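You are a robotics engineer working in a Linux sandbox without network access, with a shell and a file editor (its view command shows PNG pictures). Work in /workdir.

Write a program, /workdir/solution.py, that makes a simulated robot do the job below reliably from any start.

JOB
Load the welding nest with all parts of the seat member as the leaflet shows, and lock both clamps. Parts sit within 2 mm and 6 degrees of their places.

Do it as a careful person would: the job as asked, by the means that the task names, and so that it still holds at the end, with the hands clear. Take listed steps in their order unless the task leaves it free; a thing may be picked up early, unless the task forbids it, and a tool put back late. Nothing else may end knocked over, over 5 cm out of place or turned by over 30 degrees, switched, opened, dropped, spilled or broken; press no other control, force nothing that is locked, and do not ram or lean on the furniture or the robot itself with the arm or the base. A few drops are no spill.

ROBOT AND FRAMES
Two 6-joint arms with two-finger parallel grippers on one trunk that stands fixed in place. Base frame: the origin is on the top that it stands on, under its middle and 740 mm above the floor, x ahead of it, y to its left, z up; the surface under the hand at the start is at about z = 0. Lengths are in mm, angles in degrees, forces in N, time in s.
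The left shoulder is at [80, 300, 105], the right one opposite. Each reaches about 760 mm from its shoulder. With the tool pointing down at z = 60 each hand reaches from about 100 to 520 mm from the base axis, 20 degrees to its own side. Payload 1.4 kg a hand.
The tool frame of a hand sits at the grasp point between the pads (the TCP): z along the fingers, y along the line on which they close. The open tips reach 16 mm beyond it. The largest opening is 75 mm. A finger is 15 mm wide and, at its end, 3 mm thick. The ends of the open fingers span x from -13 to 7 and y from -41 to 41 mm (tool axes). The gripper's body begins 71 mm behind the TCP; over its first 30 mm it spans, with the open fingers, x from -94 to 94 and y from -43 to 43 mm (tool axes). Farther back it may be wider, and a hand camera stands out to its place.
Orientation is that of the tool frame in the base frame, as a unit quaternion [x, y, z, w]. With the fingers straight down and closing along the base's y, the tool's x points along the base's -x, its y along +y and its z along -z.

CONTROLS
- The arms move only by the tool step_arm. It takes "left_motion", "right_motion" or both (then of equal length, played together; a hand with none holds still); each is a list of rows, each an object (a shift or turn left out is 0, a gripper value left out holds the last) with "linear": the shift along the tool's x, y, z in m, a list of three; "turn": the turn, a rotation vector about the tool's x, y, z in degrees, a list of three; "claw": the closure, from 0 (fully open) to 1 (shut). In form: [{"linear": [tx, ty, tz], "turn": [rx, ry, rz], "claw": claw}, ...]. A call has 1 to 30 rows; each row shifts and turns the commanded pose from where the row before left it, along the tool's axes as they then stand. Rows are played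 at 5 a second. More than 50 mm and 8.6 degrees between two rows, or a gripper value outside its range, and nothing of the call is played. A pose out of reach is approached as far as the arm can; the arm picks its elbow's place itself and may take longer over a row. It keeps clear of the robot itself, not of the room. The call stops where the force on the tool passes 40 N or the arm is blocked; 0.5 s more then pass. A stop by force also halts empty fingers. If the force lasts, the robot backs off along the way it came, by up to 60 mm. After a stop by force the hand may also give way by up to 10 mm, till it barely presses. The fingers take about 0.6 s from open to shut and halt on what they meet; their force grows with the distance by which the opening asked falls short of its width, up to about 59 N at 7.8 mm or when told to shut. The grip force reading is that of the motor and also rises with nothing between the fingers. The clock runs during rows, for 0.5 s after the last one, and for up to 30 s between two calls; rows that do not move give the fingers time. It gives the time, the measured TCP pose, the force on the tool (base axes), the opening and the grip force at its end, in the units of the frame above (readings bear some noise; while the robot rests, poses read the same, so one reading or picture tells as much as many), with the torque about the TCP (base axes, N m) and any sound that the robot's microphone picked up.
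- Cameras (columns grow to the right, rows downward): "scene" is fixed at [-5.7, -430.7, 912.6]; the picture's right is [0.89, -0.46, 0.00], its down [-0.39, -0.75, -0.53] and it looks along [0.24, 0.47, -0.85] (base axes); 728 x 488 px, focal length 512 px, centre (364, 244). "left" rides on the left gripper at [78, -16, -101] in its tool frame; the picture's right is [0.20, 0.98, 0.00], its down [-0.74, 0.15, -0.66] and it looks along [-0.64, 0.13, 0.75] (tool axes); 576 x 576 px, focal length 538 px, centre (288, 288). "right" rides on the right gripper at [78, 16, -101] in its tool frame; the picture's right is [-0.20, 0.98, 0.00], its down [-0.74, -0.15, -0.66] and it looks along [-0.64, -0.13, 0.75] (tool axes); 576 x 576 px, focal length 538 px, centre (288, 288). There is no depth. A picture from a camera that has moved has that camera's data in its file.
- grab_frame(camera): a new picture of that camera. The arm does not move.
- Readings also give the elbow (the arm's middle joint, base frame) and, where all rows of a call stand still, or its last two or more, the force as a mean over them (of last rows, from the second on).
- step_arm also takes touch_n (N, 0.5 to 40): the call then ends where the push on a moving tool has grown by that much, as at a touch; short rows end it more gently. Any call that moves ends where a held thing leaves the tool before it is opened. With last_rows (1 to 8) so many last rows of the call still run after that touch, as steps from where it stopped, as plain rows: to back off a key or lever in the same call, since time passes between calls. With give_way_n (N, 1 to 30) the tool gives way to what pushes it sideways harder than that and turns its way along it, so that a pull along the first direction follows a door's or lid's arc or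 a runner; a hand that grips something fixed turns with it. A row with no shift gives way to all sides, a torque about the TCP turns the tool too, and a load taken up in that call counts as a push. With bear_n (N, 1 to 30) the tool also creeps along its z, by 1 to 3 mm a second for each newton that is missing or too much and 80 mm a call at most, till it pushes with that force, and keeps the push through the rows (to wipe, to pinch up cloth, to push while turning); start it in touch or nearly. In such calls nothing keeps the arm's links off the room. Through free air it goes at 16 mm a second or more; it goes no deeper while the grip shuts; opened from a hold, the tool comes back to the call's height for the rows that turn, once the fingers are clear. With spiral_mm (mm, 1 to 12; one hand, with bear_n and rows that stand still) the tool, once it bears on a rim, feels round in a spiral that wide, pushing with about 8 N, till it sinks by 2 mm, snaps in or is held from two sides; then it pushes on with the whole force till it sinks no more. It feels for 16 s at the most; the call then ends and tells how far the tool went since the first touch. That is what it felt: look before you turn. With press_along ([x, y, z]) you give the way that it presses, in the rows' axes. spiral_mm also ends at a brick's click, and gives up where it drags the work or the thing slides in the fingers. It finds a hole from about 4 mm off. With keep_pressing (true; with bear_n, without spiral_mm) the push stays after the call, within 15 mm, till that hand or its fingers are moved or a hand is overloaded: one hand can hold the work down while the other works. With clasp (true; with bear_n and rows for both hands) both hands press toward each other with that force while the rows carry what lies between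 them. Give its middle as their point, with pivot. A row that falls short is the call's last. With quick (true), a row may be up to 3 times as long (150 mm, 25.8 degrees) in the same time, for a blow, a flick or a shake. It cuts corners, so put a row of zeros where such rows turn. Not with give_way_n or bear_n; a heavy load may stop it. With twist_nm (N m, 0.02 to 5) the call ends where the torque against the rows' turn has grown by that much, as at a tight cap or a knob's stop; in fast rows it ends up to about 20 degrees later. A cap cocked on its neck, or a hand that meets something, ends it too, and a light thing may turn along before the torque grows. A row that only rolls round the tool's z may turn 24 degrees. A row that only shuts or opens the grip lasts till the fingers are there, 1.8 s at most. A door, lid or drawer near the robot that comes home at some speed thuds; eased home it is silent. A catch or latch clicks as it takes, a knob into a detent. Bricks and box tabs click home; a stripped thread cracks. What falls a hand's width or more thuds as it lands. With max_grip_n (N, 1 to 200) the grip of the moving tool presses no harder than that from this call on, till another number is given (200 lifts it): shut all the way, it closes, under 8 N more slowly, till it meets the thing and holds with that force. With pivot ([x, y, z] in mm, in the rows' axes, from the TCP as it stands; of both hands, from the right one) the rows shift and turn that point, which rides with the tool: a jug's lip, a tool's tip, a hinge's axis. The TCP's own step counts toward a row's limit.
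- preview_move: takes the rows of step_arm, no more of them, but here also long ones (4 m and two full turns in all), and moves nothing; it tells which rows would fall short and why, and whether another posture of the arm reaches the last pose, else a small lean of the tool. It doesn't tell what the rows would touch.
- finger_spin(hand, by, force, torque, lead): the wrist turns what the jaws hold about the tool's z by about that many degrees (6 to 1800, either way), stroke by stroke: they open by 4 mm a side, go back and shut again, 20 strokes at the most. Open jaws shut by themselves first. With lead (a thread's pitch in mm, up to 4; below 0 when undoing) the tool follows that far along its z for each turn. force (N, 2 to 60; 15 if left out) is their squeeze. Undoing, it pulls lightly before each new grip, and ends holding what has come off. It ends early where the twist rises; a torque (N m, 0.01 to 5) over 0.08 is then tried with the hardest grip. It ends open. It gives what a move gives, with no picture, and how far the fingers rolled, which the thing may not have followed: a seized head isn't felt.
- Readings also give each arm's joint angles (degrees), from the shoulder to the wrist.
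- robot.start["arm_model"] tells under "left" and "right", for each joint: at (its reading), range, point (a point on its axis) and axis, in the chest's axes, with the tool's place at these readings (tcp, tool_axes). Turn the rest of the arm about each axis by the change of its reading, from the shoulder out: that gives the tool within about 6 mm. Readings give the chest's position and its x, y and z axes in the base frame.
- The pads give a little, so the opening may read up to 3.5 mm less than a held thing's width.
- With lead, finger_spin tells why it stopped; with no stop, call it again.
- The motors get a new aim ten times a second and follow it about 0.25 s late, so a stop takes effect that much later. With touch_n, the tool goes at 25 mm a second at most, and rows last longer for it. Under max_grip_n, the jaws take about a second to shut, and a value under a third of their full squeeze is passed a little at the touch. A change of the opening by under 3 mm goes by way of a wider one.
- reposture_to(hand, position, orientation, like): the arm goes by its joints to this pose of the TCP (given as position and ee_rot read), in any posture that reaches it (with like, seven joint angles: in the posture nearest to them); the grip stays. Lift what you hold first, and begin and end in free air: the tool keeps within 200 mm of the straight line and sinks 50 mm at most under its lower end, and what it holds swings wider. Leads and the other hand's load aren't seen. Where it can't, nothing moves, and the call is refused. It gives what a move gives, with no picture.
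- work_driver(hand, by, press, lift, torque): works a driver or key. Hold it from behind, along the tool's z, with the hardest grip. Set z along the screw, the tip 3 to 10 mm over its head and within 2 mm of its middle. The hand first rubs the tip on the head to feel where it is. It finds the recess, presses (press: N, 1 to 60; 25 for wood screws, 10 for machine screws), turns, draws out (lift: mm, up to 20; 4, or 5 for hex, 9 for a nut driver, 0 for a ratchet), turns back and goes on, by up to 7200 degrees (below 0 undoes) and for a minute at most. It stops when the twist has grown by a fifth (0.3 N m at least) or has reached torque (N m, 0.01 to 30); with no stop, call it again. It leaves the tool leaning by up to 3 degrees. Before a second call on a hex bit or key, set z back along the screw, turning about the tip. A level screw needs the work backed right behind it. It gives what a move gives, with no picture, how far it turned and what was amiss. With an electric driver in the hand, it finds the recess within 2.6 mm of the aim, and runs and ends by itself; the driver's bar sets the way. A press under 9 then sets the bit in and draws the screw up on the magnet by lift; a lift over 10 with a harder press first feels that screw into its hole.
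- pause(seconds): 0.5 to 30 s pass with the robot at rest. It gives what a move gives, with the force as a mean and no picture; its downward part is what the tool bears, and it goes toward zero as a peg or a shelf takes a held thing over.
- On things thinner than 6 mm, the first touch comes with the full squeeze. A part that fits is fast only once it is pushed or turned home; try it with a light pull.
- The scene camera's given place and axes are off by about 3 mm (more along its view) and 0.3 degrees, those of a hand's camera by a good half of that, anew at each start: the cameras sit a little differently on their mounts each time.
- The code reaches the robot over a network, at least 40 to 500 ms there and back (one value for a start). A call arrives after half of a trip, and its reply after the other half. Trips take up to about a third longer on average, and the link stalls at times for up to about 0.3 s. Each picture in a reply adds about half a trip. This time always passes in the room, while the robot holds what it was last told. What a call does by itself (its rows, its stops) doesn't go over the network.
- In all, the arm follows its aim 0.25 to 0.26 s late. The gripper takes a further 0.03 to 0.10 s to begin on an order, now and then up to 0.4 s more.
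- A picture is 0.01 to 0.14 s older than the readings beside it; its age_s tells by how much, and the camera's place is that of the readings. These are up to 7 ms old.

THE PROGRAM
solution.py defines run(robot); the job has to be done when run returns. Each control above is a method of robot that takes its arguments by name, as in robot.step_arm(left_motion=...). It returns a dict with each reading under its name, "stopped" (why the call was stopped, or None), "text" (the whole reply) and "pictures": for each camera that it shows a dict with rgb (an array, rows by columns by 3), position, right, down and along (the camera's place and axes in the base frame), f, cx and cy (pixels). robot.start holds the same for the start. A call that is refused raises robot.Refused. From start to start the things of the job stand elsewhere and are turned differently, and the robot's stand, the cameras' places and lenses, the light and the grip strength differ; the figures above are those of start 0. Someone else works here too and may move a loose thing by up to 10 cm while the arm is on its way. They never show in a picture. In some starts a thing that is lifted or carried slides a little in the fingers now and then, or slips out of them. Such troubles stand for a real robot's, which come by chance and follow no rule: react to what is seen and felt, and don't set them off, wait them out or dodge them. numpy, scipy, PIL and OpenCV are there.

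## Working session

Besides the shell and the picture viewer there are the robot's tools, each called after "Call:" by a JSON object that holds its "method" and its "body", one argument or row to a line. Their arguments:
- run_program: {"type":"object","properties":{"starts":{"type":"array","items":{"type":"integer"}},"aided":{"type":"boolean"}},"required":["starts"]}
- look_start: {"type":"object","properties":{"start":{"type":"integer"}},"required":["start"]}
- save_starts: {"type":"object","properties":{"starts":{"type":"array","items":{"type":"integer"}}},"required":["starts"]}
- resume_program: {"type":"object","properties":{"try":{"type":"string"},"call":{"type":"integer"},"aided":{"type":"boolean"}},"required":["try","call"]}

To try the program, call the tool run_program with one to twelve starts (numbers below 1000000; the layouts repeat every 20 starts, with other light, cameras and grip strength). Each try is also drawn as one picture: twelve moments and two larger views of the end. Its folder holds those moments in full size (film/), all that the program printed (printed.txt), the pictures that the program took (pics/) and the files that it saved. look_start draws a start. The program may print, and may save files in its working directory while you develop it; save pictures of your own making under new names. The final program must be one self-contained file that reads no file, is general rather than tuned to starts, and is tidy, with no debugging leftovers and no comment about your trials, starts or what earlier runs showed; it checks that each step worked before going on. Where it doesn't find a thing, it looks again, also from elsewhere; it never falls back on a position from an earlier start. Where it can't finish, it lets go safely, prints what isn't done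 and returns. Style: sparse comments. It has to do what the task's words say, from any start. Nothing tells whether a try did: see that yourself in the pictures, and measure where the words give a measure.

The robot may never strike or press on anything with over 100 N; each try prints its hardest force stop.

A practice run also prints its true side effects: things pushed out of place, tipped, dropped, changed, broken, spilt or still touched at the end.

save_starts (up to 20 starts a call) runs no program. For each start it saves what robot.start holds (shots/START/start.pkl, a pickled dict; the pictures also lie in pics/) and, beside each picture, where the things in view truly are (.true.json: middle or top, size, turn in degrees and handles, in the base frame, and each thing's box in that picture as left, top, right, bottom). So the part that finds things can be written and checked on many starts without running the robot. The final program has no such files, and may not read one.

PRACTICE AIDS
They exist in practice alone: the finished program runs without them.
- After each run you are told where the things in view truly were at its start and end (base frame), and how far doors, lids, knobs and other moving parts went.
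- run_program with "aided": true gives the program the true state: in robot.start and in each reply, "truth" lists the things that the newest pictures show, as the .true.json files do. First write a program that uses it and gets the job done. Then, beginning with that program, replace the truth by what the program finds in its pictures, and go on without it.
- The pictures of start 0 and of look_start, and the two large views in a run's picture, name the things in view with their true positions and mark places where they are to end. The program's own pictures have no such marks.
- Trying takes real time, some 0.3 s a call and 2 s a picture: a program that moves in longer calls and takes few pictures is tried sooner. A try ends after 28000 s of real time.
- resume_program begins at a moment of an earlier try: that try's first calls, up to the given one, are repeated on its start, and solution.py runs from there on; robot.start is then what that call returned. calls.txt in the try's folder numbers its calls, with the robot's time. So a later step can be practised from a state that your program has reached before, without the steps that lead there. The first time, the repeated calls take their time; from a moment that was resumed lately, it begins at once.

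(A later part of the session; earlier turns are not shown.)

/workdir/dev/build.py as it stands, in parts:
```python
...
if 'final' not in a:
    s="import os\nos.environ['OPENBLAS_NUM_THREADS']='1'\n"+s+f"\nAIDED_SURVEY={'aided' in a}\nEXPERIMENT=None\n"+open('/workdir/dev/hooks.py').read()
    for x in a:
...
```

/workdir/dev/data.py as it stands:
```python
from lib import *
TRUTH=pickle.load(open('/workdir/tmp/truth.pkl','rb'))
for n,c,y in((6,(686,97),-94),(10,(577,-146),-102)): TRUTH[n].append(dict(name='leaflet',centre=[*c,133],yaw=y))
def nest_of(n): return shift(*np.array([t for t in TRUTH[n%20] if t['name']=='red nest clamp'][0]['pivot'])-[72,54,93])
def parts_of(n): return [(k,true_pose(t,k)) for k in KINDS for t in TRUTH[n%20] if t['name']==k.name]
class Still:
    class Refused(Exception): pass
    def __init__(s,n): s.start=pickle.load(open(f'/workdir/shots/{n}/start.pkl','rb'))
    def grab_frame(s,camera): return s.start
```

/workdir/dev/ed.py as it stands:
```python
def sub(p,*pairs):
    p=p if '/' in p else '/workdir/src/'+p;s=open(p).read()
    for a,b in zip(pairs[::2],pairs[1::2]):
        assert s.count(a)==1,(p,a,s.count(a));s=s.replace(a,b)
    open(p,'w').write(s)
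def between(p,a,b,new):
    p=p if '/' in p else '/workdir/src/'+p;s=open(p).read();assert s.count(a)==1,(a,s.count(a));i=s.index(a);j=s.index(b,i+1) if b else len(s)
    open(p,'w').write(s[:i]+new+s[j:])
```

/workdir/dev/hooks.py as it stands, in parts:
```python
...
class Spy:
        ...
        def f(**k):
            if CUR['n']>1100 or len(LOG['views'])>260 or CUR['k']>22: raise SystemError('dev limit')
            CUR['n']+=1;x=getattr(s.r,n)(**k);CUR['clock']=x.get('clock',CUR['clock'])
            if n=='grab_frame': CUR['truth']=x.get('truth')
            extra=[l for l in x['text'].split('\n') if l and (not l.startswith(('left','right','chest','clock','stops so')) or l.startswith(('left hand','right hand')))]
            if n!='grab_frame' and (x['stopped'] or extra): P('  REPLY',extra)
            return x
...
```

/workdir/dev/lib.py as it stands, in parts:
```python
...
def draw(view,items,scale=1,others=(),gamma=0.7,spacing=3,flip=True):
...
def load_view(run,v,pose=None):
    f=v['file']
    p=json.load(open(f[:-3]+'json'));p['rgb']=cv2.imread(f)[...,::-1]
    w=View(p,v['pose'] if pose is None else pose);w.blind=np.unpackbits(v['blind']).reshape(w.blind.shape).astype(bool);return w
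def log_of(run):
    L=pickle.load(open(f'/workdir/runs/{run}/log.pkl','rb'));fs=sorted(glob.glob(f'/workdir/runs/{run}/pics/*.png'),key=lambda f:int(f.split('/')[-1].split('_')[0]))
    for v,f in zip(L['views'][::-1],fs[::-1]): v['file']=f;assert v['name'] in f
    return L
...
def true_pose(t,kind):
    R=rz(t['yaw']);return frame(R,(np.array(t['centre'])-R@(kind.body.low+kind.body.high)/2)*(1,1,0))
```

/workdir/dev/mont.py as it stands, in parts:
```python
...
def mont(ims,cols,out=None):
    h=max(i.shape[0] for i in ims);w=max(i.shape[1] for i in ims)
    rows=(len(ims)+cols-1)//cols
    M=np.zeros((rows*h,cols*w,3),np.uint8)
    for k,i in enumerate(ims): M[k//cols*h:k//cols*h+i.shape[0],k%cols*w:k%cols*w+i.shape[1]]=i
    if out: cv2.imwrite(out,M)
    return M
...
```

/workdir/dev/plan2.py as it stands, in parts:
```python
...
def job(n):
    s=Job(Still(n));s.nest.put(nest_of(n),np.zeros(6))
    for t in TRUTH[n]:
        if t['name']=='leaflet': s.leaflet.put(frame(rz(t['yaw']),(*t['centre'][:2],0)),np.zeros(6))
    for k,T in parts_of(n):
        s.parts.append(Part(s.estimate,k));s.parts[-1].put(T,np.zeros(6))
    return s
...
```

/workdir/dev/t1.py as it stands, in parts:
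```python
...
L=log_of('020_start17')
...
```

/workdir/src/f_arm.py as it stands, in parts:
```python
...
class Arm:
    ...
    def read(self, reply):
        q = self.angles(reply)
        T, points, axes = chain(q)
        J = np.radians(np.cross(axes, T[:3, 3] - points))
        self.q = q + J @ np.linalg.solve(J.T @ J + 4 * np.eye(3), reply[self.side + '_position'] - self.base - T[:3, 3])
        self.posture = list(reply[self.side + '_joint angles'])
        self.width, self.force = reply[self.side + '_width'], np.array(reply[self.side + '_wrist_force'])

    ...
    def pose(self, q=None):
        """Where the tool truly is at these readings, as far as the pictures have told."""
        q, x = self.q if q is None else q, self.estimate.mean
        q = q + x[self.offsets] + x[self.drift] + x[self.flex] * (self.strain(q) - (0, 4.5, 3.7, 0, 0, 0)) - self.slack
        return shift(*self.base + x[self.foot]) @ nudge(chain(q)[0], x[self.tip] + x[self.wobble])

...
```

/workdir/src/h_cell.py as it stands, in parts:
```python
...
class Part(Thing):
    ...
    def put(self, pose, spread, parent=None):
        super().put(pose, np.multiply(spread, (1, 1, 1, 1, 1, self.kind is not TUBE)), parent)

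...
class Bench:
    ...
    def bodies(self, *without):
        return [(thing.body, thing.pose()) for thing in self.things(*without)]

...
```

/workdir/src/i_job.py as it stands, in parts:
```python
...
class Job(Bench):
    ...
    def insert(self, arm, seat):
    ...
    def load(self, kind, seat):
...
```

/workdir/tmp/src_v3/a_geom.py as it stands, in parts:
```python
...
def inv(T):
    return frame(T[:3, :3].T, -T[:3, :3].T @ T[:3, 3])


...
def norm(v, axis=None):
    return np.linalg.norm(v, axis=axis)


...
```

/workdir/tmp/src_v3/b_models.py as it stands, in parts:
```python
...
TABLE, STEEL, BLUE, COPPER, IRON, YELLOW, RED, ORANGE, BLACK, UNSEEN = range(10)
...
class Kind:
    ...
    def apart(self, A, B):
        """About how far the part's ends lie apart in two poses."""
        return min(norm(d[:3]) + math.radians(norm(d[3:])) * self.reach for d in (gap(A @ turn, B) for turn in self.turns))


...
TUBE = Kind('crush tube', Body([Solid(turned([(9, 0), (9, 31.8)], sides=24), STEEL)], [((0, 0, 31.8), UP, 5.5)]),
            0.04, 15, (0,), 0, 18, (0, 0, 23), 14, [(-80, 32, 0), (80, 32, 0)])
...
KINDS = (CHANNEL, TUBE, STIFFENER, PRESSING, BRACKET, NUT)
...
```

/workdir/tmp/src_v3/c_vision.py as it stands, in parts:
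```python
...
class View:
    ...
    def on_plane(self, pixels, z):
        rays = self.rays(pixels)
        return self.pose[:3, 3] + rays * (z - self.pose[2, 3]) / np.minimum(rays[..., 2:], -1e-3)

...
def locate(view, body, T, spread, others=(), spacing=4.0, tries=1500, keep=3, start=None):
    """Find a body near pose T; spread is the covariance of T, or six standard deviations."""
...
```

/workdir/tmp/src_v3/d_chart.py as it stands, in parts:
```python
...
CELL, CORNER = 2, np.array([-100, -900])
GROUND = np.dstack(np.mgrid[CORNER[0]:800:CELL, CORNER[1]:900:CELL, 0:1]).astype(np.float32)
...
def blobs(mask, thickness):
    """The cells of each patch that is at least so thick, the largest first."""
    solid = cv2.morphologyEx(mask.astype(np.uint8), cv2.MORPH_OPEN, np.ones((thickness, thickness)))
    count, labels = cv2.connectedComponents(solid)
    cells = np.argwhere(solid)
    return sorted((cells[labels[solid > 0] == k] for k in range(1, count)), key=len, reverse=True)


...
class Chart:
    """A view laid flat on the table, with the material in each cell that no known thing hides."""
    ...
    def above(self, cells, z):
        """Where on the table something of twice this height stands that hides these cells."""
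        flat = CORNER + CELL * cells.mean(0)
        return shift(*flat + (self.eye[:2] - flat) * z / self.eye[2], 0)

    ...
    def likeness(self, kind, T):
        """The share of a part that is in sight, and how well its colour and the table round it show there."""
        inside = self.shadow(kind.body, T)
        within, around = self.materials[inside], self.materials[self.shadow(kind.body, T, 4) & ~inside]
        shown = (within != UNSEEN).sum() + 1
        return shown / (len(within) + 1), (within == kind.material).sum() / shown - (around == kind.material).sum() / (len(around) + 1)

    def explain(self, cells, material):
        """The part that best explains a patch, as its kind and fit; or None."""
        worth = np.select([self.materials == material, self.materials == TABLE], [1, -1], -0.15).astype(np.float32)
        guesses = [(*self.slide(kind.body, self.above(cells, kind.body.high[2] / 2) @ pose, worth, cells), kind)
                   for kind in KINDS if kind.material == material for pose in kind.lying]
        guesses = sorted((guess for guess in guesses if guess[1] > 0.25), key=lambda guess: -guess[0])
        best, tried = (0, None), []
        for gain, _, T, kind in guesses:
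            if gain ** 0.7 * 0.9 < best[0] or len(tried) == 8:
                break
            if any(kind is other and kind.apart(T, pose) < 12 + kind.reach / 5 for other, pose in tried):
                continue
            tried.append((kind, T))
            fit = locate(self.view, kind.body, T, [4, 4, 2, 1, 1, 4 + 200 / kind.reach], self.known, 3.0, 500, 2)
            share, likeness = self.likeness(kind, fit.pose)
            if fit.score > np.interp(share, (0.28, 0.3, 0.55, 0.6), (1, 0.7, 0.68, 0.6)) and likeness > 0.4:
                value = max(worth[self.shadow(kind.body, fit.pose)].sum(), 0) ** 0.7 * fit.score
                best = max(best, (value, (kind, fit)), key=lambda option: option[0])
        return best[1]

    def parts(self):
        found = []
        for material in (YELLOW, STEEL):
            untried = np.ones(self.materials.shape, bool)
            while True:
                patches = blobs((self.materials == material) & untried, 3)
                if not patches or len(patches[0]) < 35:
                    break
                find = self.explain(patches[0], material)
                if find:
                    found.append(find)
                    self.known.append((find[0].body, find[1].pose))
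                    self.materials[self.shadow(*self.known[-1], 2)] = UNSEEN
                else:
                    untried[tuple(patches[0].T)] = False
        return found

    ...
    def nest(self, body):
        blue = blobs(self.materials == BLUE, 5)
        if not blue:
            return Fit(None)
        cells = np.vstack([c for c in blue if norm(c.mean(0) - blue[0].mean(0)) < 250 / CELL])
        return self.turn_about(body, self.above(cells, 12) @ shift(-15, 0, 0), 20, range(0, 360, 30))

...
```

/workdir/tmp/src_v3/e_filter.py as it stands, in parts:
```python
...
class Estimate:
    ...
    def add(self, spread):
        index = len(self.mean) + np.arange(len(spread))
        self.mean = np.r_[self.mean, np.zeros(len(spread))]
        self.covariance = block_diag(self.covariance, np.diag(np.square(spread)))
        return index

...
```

View /workdir/tmp/m.png

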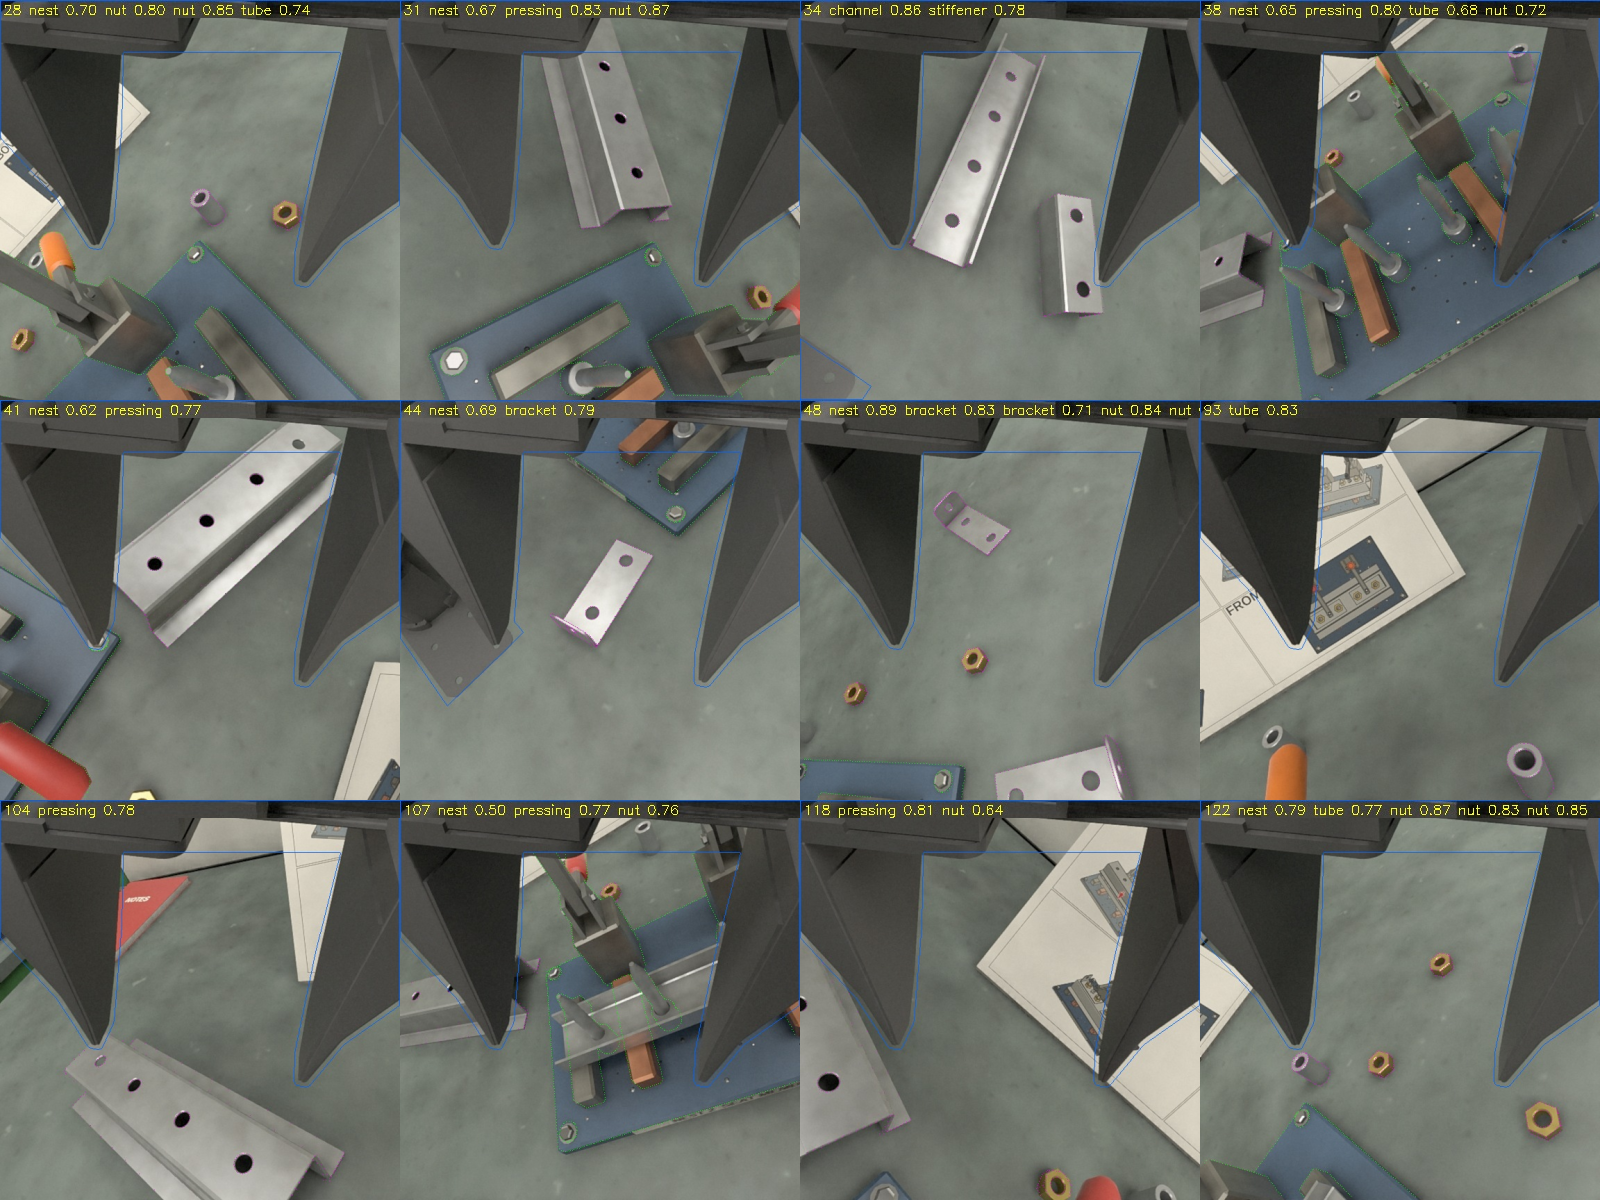

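```bash
cd /workdir; cat dev/t1.py dev/det1.py; cat > dev/t2.py <<'E'
from data import *
run,n=sys.argv[1],int(sys.argv[2]);L=log_of(run);lay=int(run.split('start')[1])%20
from plan2 import job
s=job(lay);s.parts=[];s.nest.put(L['nest'],np.zeros(6))
v=[v for v in L['views'] if v['n']==n][0];view=load_view(run,v)
c=Chart(view,s.bodies())
_l=Chart.likeness
def lk(self,kind,T): r=_l(self,kind,T);print('   ',kind.name,T[:3,3],'share,like',np.round(r,2),'score',round(locate(self.view,kind.body,T,[1,1,1,1,1,1],self.known,3.0).score,2));return r
Chart.likeness=lk
print([(len(b),CORNER+CELL*b.mean(0)) for b in blobs(c.materials==STEEL,3)][:10])
M=c.materials.copy();print([(k.name,f.pose[:2,3],f.score) for k,f in c.parts()])
pal=np.array([(60,120,60),(220,220,220),(200,80,0),(0,0,0),(0,0,0),(0,220,220),(0,0,200),(0,0,0),(200,0,200),(30,30,30)],np.uint8)
i,j=np.where(M!=UNSEEN);cv2.imwrite('tmp/m.png',cv2.resize(pal[M][i.min():i.max(),j.min():j.max()][::-1,::-1],None,fx=3,fy=3,interpolation=0))
E
python3 dev/t2.py 021_start5 38
```

```text
from plan2 import *
s=job(17);a=s.arms[0]
for p in s.LOOKOUTS:
  for w in s.WRISTS:
    q=np.r_[0,p,w];C=a.pose(q)@MOUNTS['left'];v=View(s.robot.start['pictures']['left'],C)
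    print(p,w,'tcp',(a.pose(q)[:3,3]-a.base*(1,1,0)).round(),'cam z',C[2,3].round(),'along',C[:3,2].round(2),'sees',(v.on_plane(np.array([[288,30],[288,288],[288,480]]),0)-a.base)[:,:2].round().tolist(),np.round(s.room(a).clearance(np.r_[90,p,w],make_hand(75,1))))
L=log_of('020_start17')
for v in L['views']:
    if v['n'] in (29,65,8,43):
        w=load_view('',v);print(v['n'],[(k.name,f.pose[:2,3].round(),round(f.score,2)) for k,f in Chart(w,s.bodies(*s.loose())).parts()])
from data import *
ims=[];tot=[0,0,0]
cases=[('s',n) for n in eval(sys.argv[1])] if len(sys.argv)>1 else [('r',n) for n in (0,1,2,3,4,5,6,7,8,10)]
for k,n in cases:
    r=Still(n);b=Bench(r)
    if k=='r':
        L=log_of(f'012_start{n}');v=[v for v in L['views'] if v['name']=='scene'][-1]
        p=json.load(open(v['file'][:-3]+'json'));p['rgb']=cv2.imread(v['file'])[...,::-1];r.start['pictures']['scene']=p
        for a,q in zip(b.arms,v['q']): a.q=q
    t=time.time();w=b.look('scene');c=Chart(w,[]);N=c.nest(b.nest.body);t1=time.time();c.known=[(b.nest.body,N.pose)];F=c.leaflet();t2=time.time()
    lf=([t for t in TRUTH[n%20] if t['name']=='leaflet']+[dict(centre=F.pose[:3,3],yaw=yaw_of(F.pose))])[0]
    line=f"{n} nest {N.score:.2f} {norm(gap(nest_of(n),N.pose)):.0f} leaf {F.score:.2f} {norm(F.pose[:2,3]-lf['centre'][:2]):.0f} {wrap(yaw_of(F.pose)-lf['yaw']):.0f}|"
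    c=Chart(w,[(b.nest.body,N.pose),(LEAFLET,F.pose)],abs(GROUND[...,1]-N.pose[1,3])<600);vis=[c.likeness(k,T) for k,T in parts_of(n)];mats=c.materials.copy();found=list(c.parts([]));t3=time.time();hit=set();bad=0
    for kind,f in found:
        d=[kind.apart(T,f.pose) if k is kind else 999 for k,T in parts_of(n)];i=int(np.argmin(d))
        if d[i]<(45 if kind is NUT else 33): hit.add(i);line+=f' {f.score*100:.0f}';tot[0]+=1
        else: line+=f' FALSE {kind.name} {f.pose[:2,3].round()} {f.score:.2f} d{d[i]:.0f}';bad=1;tot[1]+=1
    for i,(k,T) in enumerate(parts_of(n)):
        if i not in hit and vis[i][0]>.65: line+=f' MISS {k.name} {T[:2,3].round()} {np.round(vis[i],2)}';bad=1;tot[2]+=1
    if bad: print(line,f'| t {t1-t:.1f} {t2-t1:.1f} {t3-t2:.1f}')
    if bad or N.score<.5 or F.score<.5: im=draw(w,[(k.body,f.pose) for k,f in found]+[(b.nest.body,N.pose),(LEAFLET,F.pose)],1,spacing=1.5);cv2.putText(im,str(n),(5,20),0,.7,(0,255,255));ims.append(im)
print(tot)
if ims: mont(ims[:4],2,'tmp/m.png')
[(2462, array([436.25, 502.01])), (139, array([450.07, 139.99])), (129, array([581.83, 296.59])), (78, array([532.79, 296.08])), (31, array([388.13, 454.52])), (21, array([420., 454.])), (15, array([240., 282.])), (12, array([543., 288.]))]
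    yellow weld nut [494.84 350.23  -2.55] share,like [0.62 0.9 ] score 0.82
    short stiffener [404.85 484.43  -4.98] share,like [1.   0.38] score 0.32
    short stiffener [402.93 481.96  -6.53] share,like [0.92 0.45] score 0.29
    short stiffener [418.18 493.56  -2.46] share,like [0.99 0.45] score 0.22
    short stiffener [429.3  495.09   3.14] share,like [0.78 0.59] score 0.41
    narrow channel [435.3  455.33   0.47] share,like [0.42 0.76] score 0.47
    short stiffener [423.52 481.4    3.23] share,like [0.92 0.38] score 0.3
    narrow channel [383.45 549.55  -2.07] share,like [0.42 0.63] score 0.37
    short stiffener [423.38 477.55  -0.67] share,like [0.91 0.36] score 0.28
[('yellow weld nut', array([494.84, 350.23]), 0.7957764891107402)]
```

```bash
cd /workdir; cat > dev/det3.py <<'E'
"""detection benchmark on the logged review views"""
from plan2 import *
import re,collections
from multiprocessing import Pool
def one(run):
    L=log_of(run);lay=int(run.split('start')[1])%20;s=job(lay);s.parts=[];off=L['nest']@inv(nest_of(lay));s.nest.put(L['nest'],np.zeros(6))
    ns={int(m) for m in re.findall(r'^\[(\d+) [^\]]*\]   review',open(f'runs/{run}/log.txt').read(),re.M)};out=[];sc=0
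    area=norm(GROUND-L['nest'][:3,3],2)<620
    for v in L['views']:
        if v['n'] not in ns or not v['truth']: continue
        sc+=v['name']=='scene'
        if v['name']=='scene' and sc%3!=1: continue
        view=load_view(run,v);t=time.time();c=Chart(view,s.bodies(),area)
        tr=[(k,off@true_pose(t,k)) for k in KINDS for t in v['truth'] if t['name']==k.name and t['tilt']<3 and t['centre'][2]<20]
        vis=[c.likeness(k,T) for k,T in tr];found=c.parts();hit=set();cam='scene' if v['name']=='scene' else 'hand'
        out.append(('time',cam,'',time.time()-t))
        for kind,f in found:
            d=[kind.apart(T,f.pose) if k is kind else 999 for k,T in tr]+[998];i=int(np.argmin(d))
            if d[i]<35: hit.add(i);out.append(('hit',cam,kind.name,f.score))
            else: out.append(('FALSE',cam,kind.name,run,v['n'],f.pose[:2,3].round().tolist(),round(f.score,2)))
        for i,(k,T) in enumerate(tr):
            if i not in hit and vis[i][0]>.65: out.append(('MISS',cam,k.name,run,v['n'],T[:2,3].round().tolist(),np.round(vis[i],2).tolist()))
    return out
runs=[r.split('/')[-1] for p in sys.argv[1:] for r in sorted(glob.glob(f'runs/{p}*')) if '021_start9' not in r]
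R=sum(Pool(2).map(one,runs),[]);pickle.dump(R,open('tmp/det.pkl','wb'))
C=collections.Counter(r[:3] for r in R)
for cam in('scene','hand'): print(cam,f"{np.mean([r[3] for r in R if r[:2]==('time',cam)]):.2f}s",[(k.name.split()[-1],C['hit',cam,k.name],C['MISS',cam,k.name],C['FALSE',cam,k.name]) for k in KINDS])
for r in [r for r in R if r[0] in('FALSE','MISS') and r[1]=='hand'][:30]: print(*r)
E
time python3 dev/det3.py 019 020 021
```

```text
scene 0.71s [('channel', 14, 0, 1), ('tube', 48, 6, 4), ('stiffener', 37, 1, 1), ('pressing', 40, 0, 0), ('bracket', 69, 1, 7), ('nut', 186, 16, 0)]
hand 0.41s [('channel', 16, 11, 2), ('tube', 44, 11, 0), ('stiffener', 31, 1, 1), ('pressing', 28, 1, 0), ('bracket', 72, 0, 5), ('nut', 140, 4, 0)]
FALSE hand seat bracket 019_start3 26 [567.0, 395.0] 0.83
MISS hand narrow channel 019_start3 41 [122.0, 510.0] [0.72, 0.62]
FALSE hand seat bracket 019_start6 14 [568.0, 418.0] 0.76
FALSE hand seat bracket 019_start6 30 [100.0, 554.0] 0.72
MISS hand narrow channel 019_start6 38 [171.0, 534.0] [0.7, 0.71]
MISS hand crush tube 019_start6 79 [178.0, 244.0] [0.87, 0.45]
MISS hand crush tube 019_start6 104 [178.0, 244.0] [1.0, 0.44]
FALSE hand seat bracket 019_start6 151 [567.0, 423.0] 0.65
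MISS hand short stiffener 019_start6 151 [541.0, 410.0] [0.91, 0.44]
MISS hand flanged pressing 019_start6 253 [397.0, 524.0] [0.67, 0.89]
MISS hand narrow channel 019_start7 43 [174.0, 16.0] [0.71, 0.63]
MISS hand crush tube 019_start7 83 [537.0, -227.0] [0.83, 0.32]
MISS hand narrow channel 019_start8 31 [125.0, 550.0] [0.72, 0.68]
MISS hand yellow weld nut 019_start8 407 [325.0, 71.0] [1.0, 0.63]
MISS hand yellow weld nut 019_start8 436 [222.0, 19.0] [1.0, 0.45]
MISS hand crush tube 020_start17 54 [444.0, 224.0] [1.0, 0.41]
MISS hand narrow channel 020_start18 26 [146.0, -49.0] [0.72, 0.61]
MISS hand crush tube 020_start18 107 [453.0, -150.0] [0.8, 0.57]
FALSE hand seat bracket 020_start3 47 [565.0, 396.0] 0.78
MISS hand narrow channel 020_start3 68 [124.0, 509.0] [0.71, 0.69]
MISS hand narrow channel 020_start7 49 [172.0, 18.0] [0.73, 0.58]
MISS hand crush tube 020_start7 129 [535.0, -225.0] [0.87, 0.33]
FALSE hand short stiffener 021_start10 52 [114.0, 44.0] 0.61
FALSE hand narrow channel 021_start10 65 [115.0, 42.0] 0.69
MISS hand narrow channel 021_start11 42 [47.0, 152.0] [0.73, 0.67]
MISS hand narrow channel 021_start11 132 [47.0, 152.0] [0.69, 0.71]
MISS hand narrow channel 021_start17 30 [130.0, 478.0] [0.72, 0.71]
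MISS hand yellow weld nut 021_start17 67 [130.0, 178.0] [1.0, 0.4]
MISS hand crush tube 021_start17 101 [445.0, 225.0] [0.9, 0.53]
FALSE hand narrow channel 021_start2 33 [98.0, 478.0] 0.7
real	1m33.851s
user	2m58.687s
sys	0m3.737s
```

```bash
cd /workdir; cat > dev/t2.py <<'E'
from plan2 import *
ims=[]
pal=np.array([(60,120,60),(220,220,220),(200,80,0),(0,0,0),(0,0,0),(0,220,220),(0,0,200),(0,0,0),(200,0,200),(30,30,30)],np.uint8)
for a in sys.argv[1:]:
    run,n=a.split(':');run=run.replace('_','_start');n=int(n);L=log_of(run);lay=int(run.split('start')[1])%20
    s=job(lay);s.parts=[];s.nest.put(L['nest'],np.zeros(6))
    v=[v for v in L['views'] if v['n']==n][0];view=load_view(run,v)
    c=Chart(view,s.bodies());M=c.materials.copy();F=c.parts();print(a,[(k.name.split()[-1],f.pose[:2,3].round(),round(f.score,2)) for k,f in F])
    px=np.dstack(np.meshgrid(range(view.width),range(view.height))).reshape(-1,2);g=np.rint((view.on_plane(px,0)[:,:2]-CORNER)/CELL).astype(int)
    m=pal[M[g[:,0].clip(0,M.shape[0]-1),g[:,1].clip(0,M.shape[1]-1)]].reshape(view.height,view.width,3)
    if view.width==view.height: m=m[::-1,::-1]
    ims+=[cv2.resize(x,(400,400*view.height//view.width),interpolation=cv2.INTER_AREA) for x in (draw(view,[(k.body,f.pose) for k,f in F],spacing=1),m)]
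mont(ims,4,'tmp/m.png')
E
python3 dev/t2.py 019_3:26 019_6:14 019_6:30 019_6:79 019_7:83 020_17:54 021_10:65 021_5:38
```

```text
019_3:26 [('pressing', array([429., 587.]), 0.86), ('bracket', array([567., 395.]), 0.83)]
019_6:14 [('pressing', array([391., 524.]), 0.81), ('bracket', array([568., 418.]), 0.76)]
019_6:30 [('bracket', array([100., 554.]), 0.72)]
019_6:79 [('nut', array([325.,  25.]), 0.81), ('nut', array([216.,  74.]), 0.84), ('tube', array([442.,  10.]), 0.64)]
019_7:83 [('stiffener', array([454.,  84.]), 0.84), ('tube', array([ 454., -150.]), 0.76)]
020_17:54 [('stiffener', array([504., 253.]), 0.73), ('bracket', array([329.,  16.]), 0.79)]
021_10:65 [('channel', array([115.,  42.]), 0.69)]
021_5:38 [('nut', array([495., 350.]), 0.8)]
```

View /workdir/tmp/m.png

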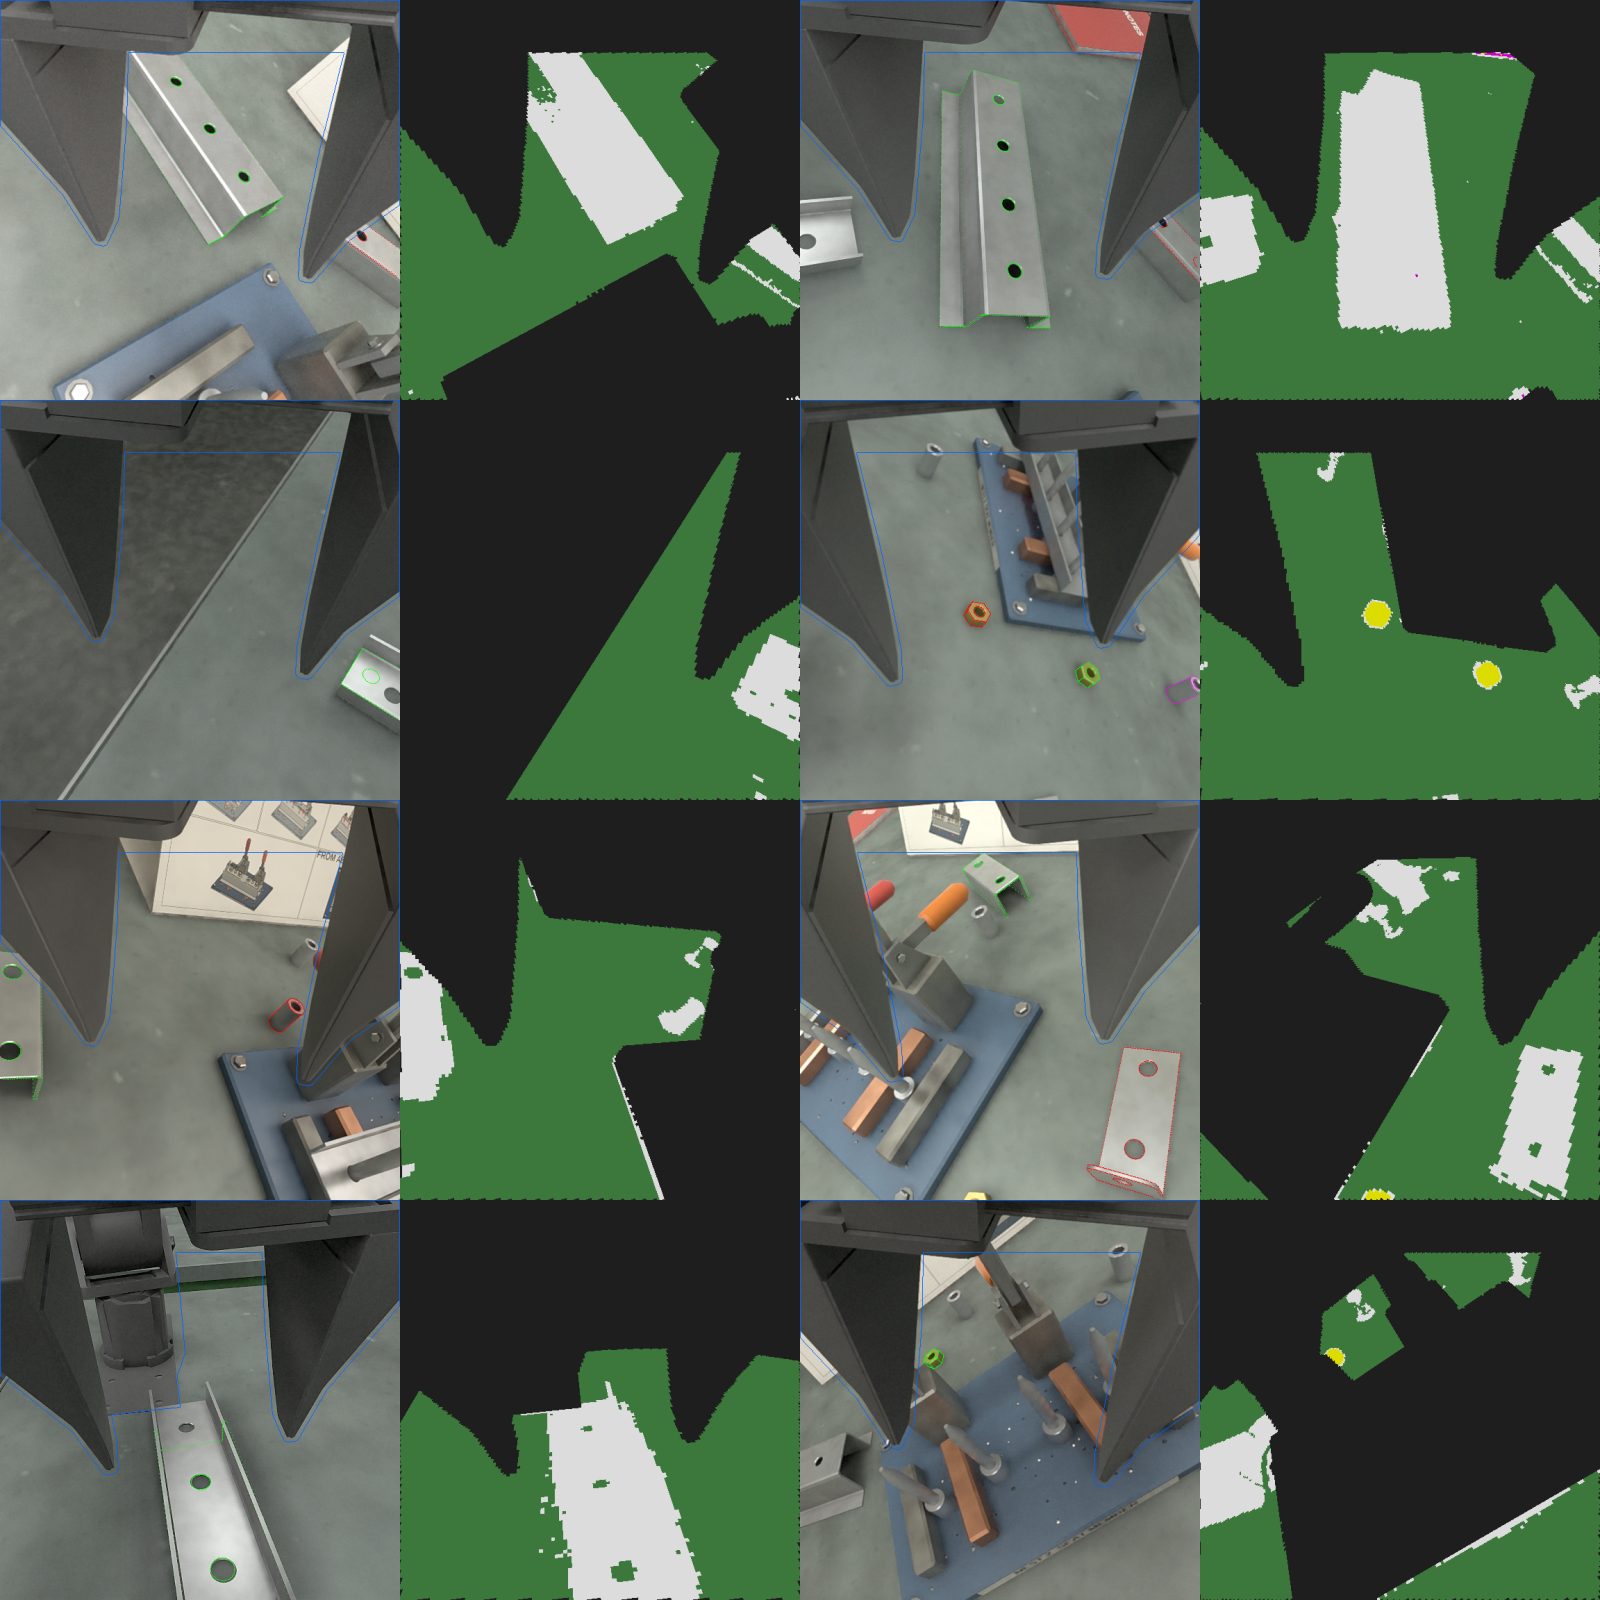

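```bash
cd /workdir; python3 - <<'E'
import sys;sys.path.insert(0,'/workdir/dev')
from ed import *
sub('d_chart.py','''        return best[1]

    def parts(self):''','''        return best[1]

    def tube(self, cells):
        """A tube's side can mirror the table so well that only its edges tell."""
        fit = locate(self.view, TUBE.body, self.above(cells, 22), [8, 8, 2, 1, 1, 0], self.known, 3.0, 800, 2)
        share, likeness = self.likeness(TUBE, fit.pose)
        return (TUBE, fit) if fit.score > 0.62 and share > 0.6 and 0.2 < likeness < 0.7 else None

    def parts(self):''','''                find = self.explain(patches[0], material)
''','''                find = self.explain(patches[0], material) or self.tube(patches[0])
''')
E
python3 dev/det3.py 019 020 021 | grep -v "channel 0\|bracket 0"
```

```text
scene 0.72s [('channel', 14, 0, 1), ('tube', 52, 2, 4), ('stiffener', 37, 1, 1), ('pressing', 40, 0, 0), ('bracket', 69, 1, 7), ('nut', 186, 16, 0)]
hand 0.40s [('channel', 16, 11, 2), ('tube', 54, 1, 0), ('stiffener', 31, 1, 1), ('pressing', 28, 1, 0), ('bracket', 72, 0, 5), ('nut', 140, 4, 0)]
MISS hand short stiffener 019_start6 151 [541.0, 410.0] [0.91, 0.44]
MISS hand flanged pressing 019_start6 253 [397.0, 524.0] [0.67, 0.89]
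MISS hand yellow weld nut 019_start8 407 [325.0, 71.0] [1.0, 0.63]
MISS hand yellow weld nut 019_start8 436 [222.0, 19.0] [1.0, 0.45]
MISS hand crush tube 020_start18 107 [453.0, -150.0] [0.8, 0.57]
FALSE hand short stiffener 021_start10 52 [114.0, 44.0] 0.61
MISS hand yellow weld nut 021_start17 67 [130.0, 178.0] [1.0, 0.4]
MISS hand yellow weld nut 021_start2 314 [256.0, -123.0] [1.0, 0.48]
```

```bash
cd /workdir; python3 dev/t2.py 019_8:407 019_8:436 021_17:67 021_2:314; python3 - <<'E'
import pickle
for r in pickle.load(open('/workdir/tmp/det.pkl','rb')):
    if r[0] in('MISS','FALSE') and r[1]=='scene': print(*r)
E
```

```text
019_8:407 [('nut', array([372.,  21.]), 0.82)]
019_8:436 []
021_17:67 [('tube', array([125., 246.]), 0.87)]
021_2:314 [('bracket', array([173., -77.]), 0.78)]
MISS scene yellow weld nut 019_start3 13 [470.0, -126.0] [1.0, 0.77]
MISS scene yellow weld nut 019_start3 771 [470.0, -126.0] [1.0, 0.88]
FALSE scene short stiffener 019_start6 3 [138.0, -195.0] 0.88
MISS scene seat bracket 019_start6 3 [141.0, -189.0] [0.8, 0.86]
FALSE scene seat bracket 019_start7 12 [176.0, -54.0] 0.65
FALSE scene narrow channel 019_start7 154 [358.0, 239.0] 0.82
FALSE scene seat bracket 020_start17 3 [81.0, 494.0] 0.72
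MISS scene crush tube 020_start17 3 [444.0, 224.0] [0.74, 0.41]
FALSE scene seat bracket 020_start18 255 [193.0, -573.0] 0.77
MISS scene yellow weld nut 020_start3 29 [472.0, -127.0] [1.0, 0.87]
MISS scene yellow weld nut 020_start3 259 [472.0, -127.0] [1.0, 0.87]
MISS scene yellow weld nut 020_start3 494 [472.0, -127.0] [1.0, 0.86]
FALSE scene seat bracket 020_start7 3 [150.0, -85.0] 0.7
FALSE scene seat bracket 020_start7 26 [178.0, -55.0] 0.62
FALSE scene crush tube 020_start7 108 [511.0, -357.0] 0.71
FALSE scene seat bracket 020_start7 216 [458.0, 114.0] 0.77
MISS scene short stiffener 020_start7 216 [450.0, 85.0] [1.0, 0.54]
MISS scene yellow weld nut 021_start10 3 [472.0, -525.0] [1.0, 0.62]
MISS scene yellow weld nut 021_start10 3 [361.0, -530.0] [1.0, 0.63]
FALSE scene crush tube 021_start10 32 [136.0, -431.0] 0.82
MISS scene yellow weld nut 021_start10 32 [472.0, -525.0] [1.0, 0.73]
MISS scene yellow weld nut 021_start10 132 [368.0, -613.0] [1.0, 0.77]
FALSE scene crush tube 021_start10 253 [135.0, -429.0] 0.75
MISS scene yellow weld nut 021_start10 328 [368.0, -613.0] [0.71, 0.95]
MISS scene yellow weld nut 021_start10 328 [361.0, -530.0] [1.0, 0.84]
MISS scene yellow weld nut 021_start11 3 [469.0, -373.0] [0.99, 0.56]
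MISS scene yellow weld nut 021_start11 26 [469.0, -373.0] [1.0, 0.64]
MISS scene yellow weld nut 021_start11 86 [469.0, -373.0] [1.0, 0.87]
MISS scene yellow weld nut 021_start11 156 [469.0, -373.0] [1.0, 0.91]
FALSE scene seat bracket 021_start17 3 [81.0, 494.0] 0.72
MISS scene crush tube 021_start17 3 [445.0, 225.0] [0.75, 0.44]
FALSE scene crush tube 021_start17 245 [503.0, 218.0] 0.82
MISS scene yellow weld nut 021_start5 3 [390.0, -2.0] [1.0, 0.77]
```

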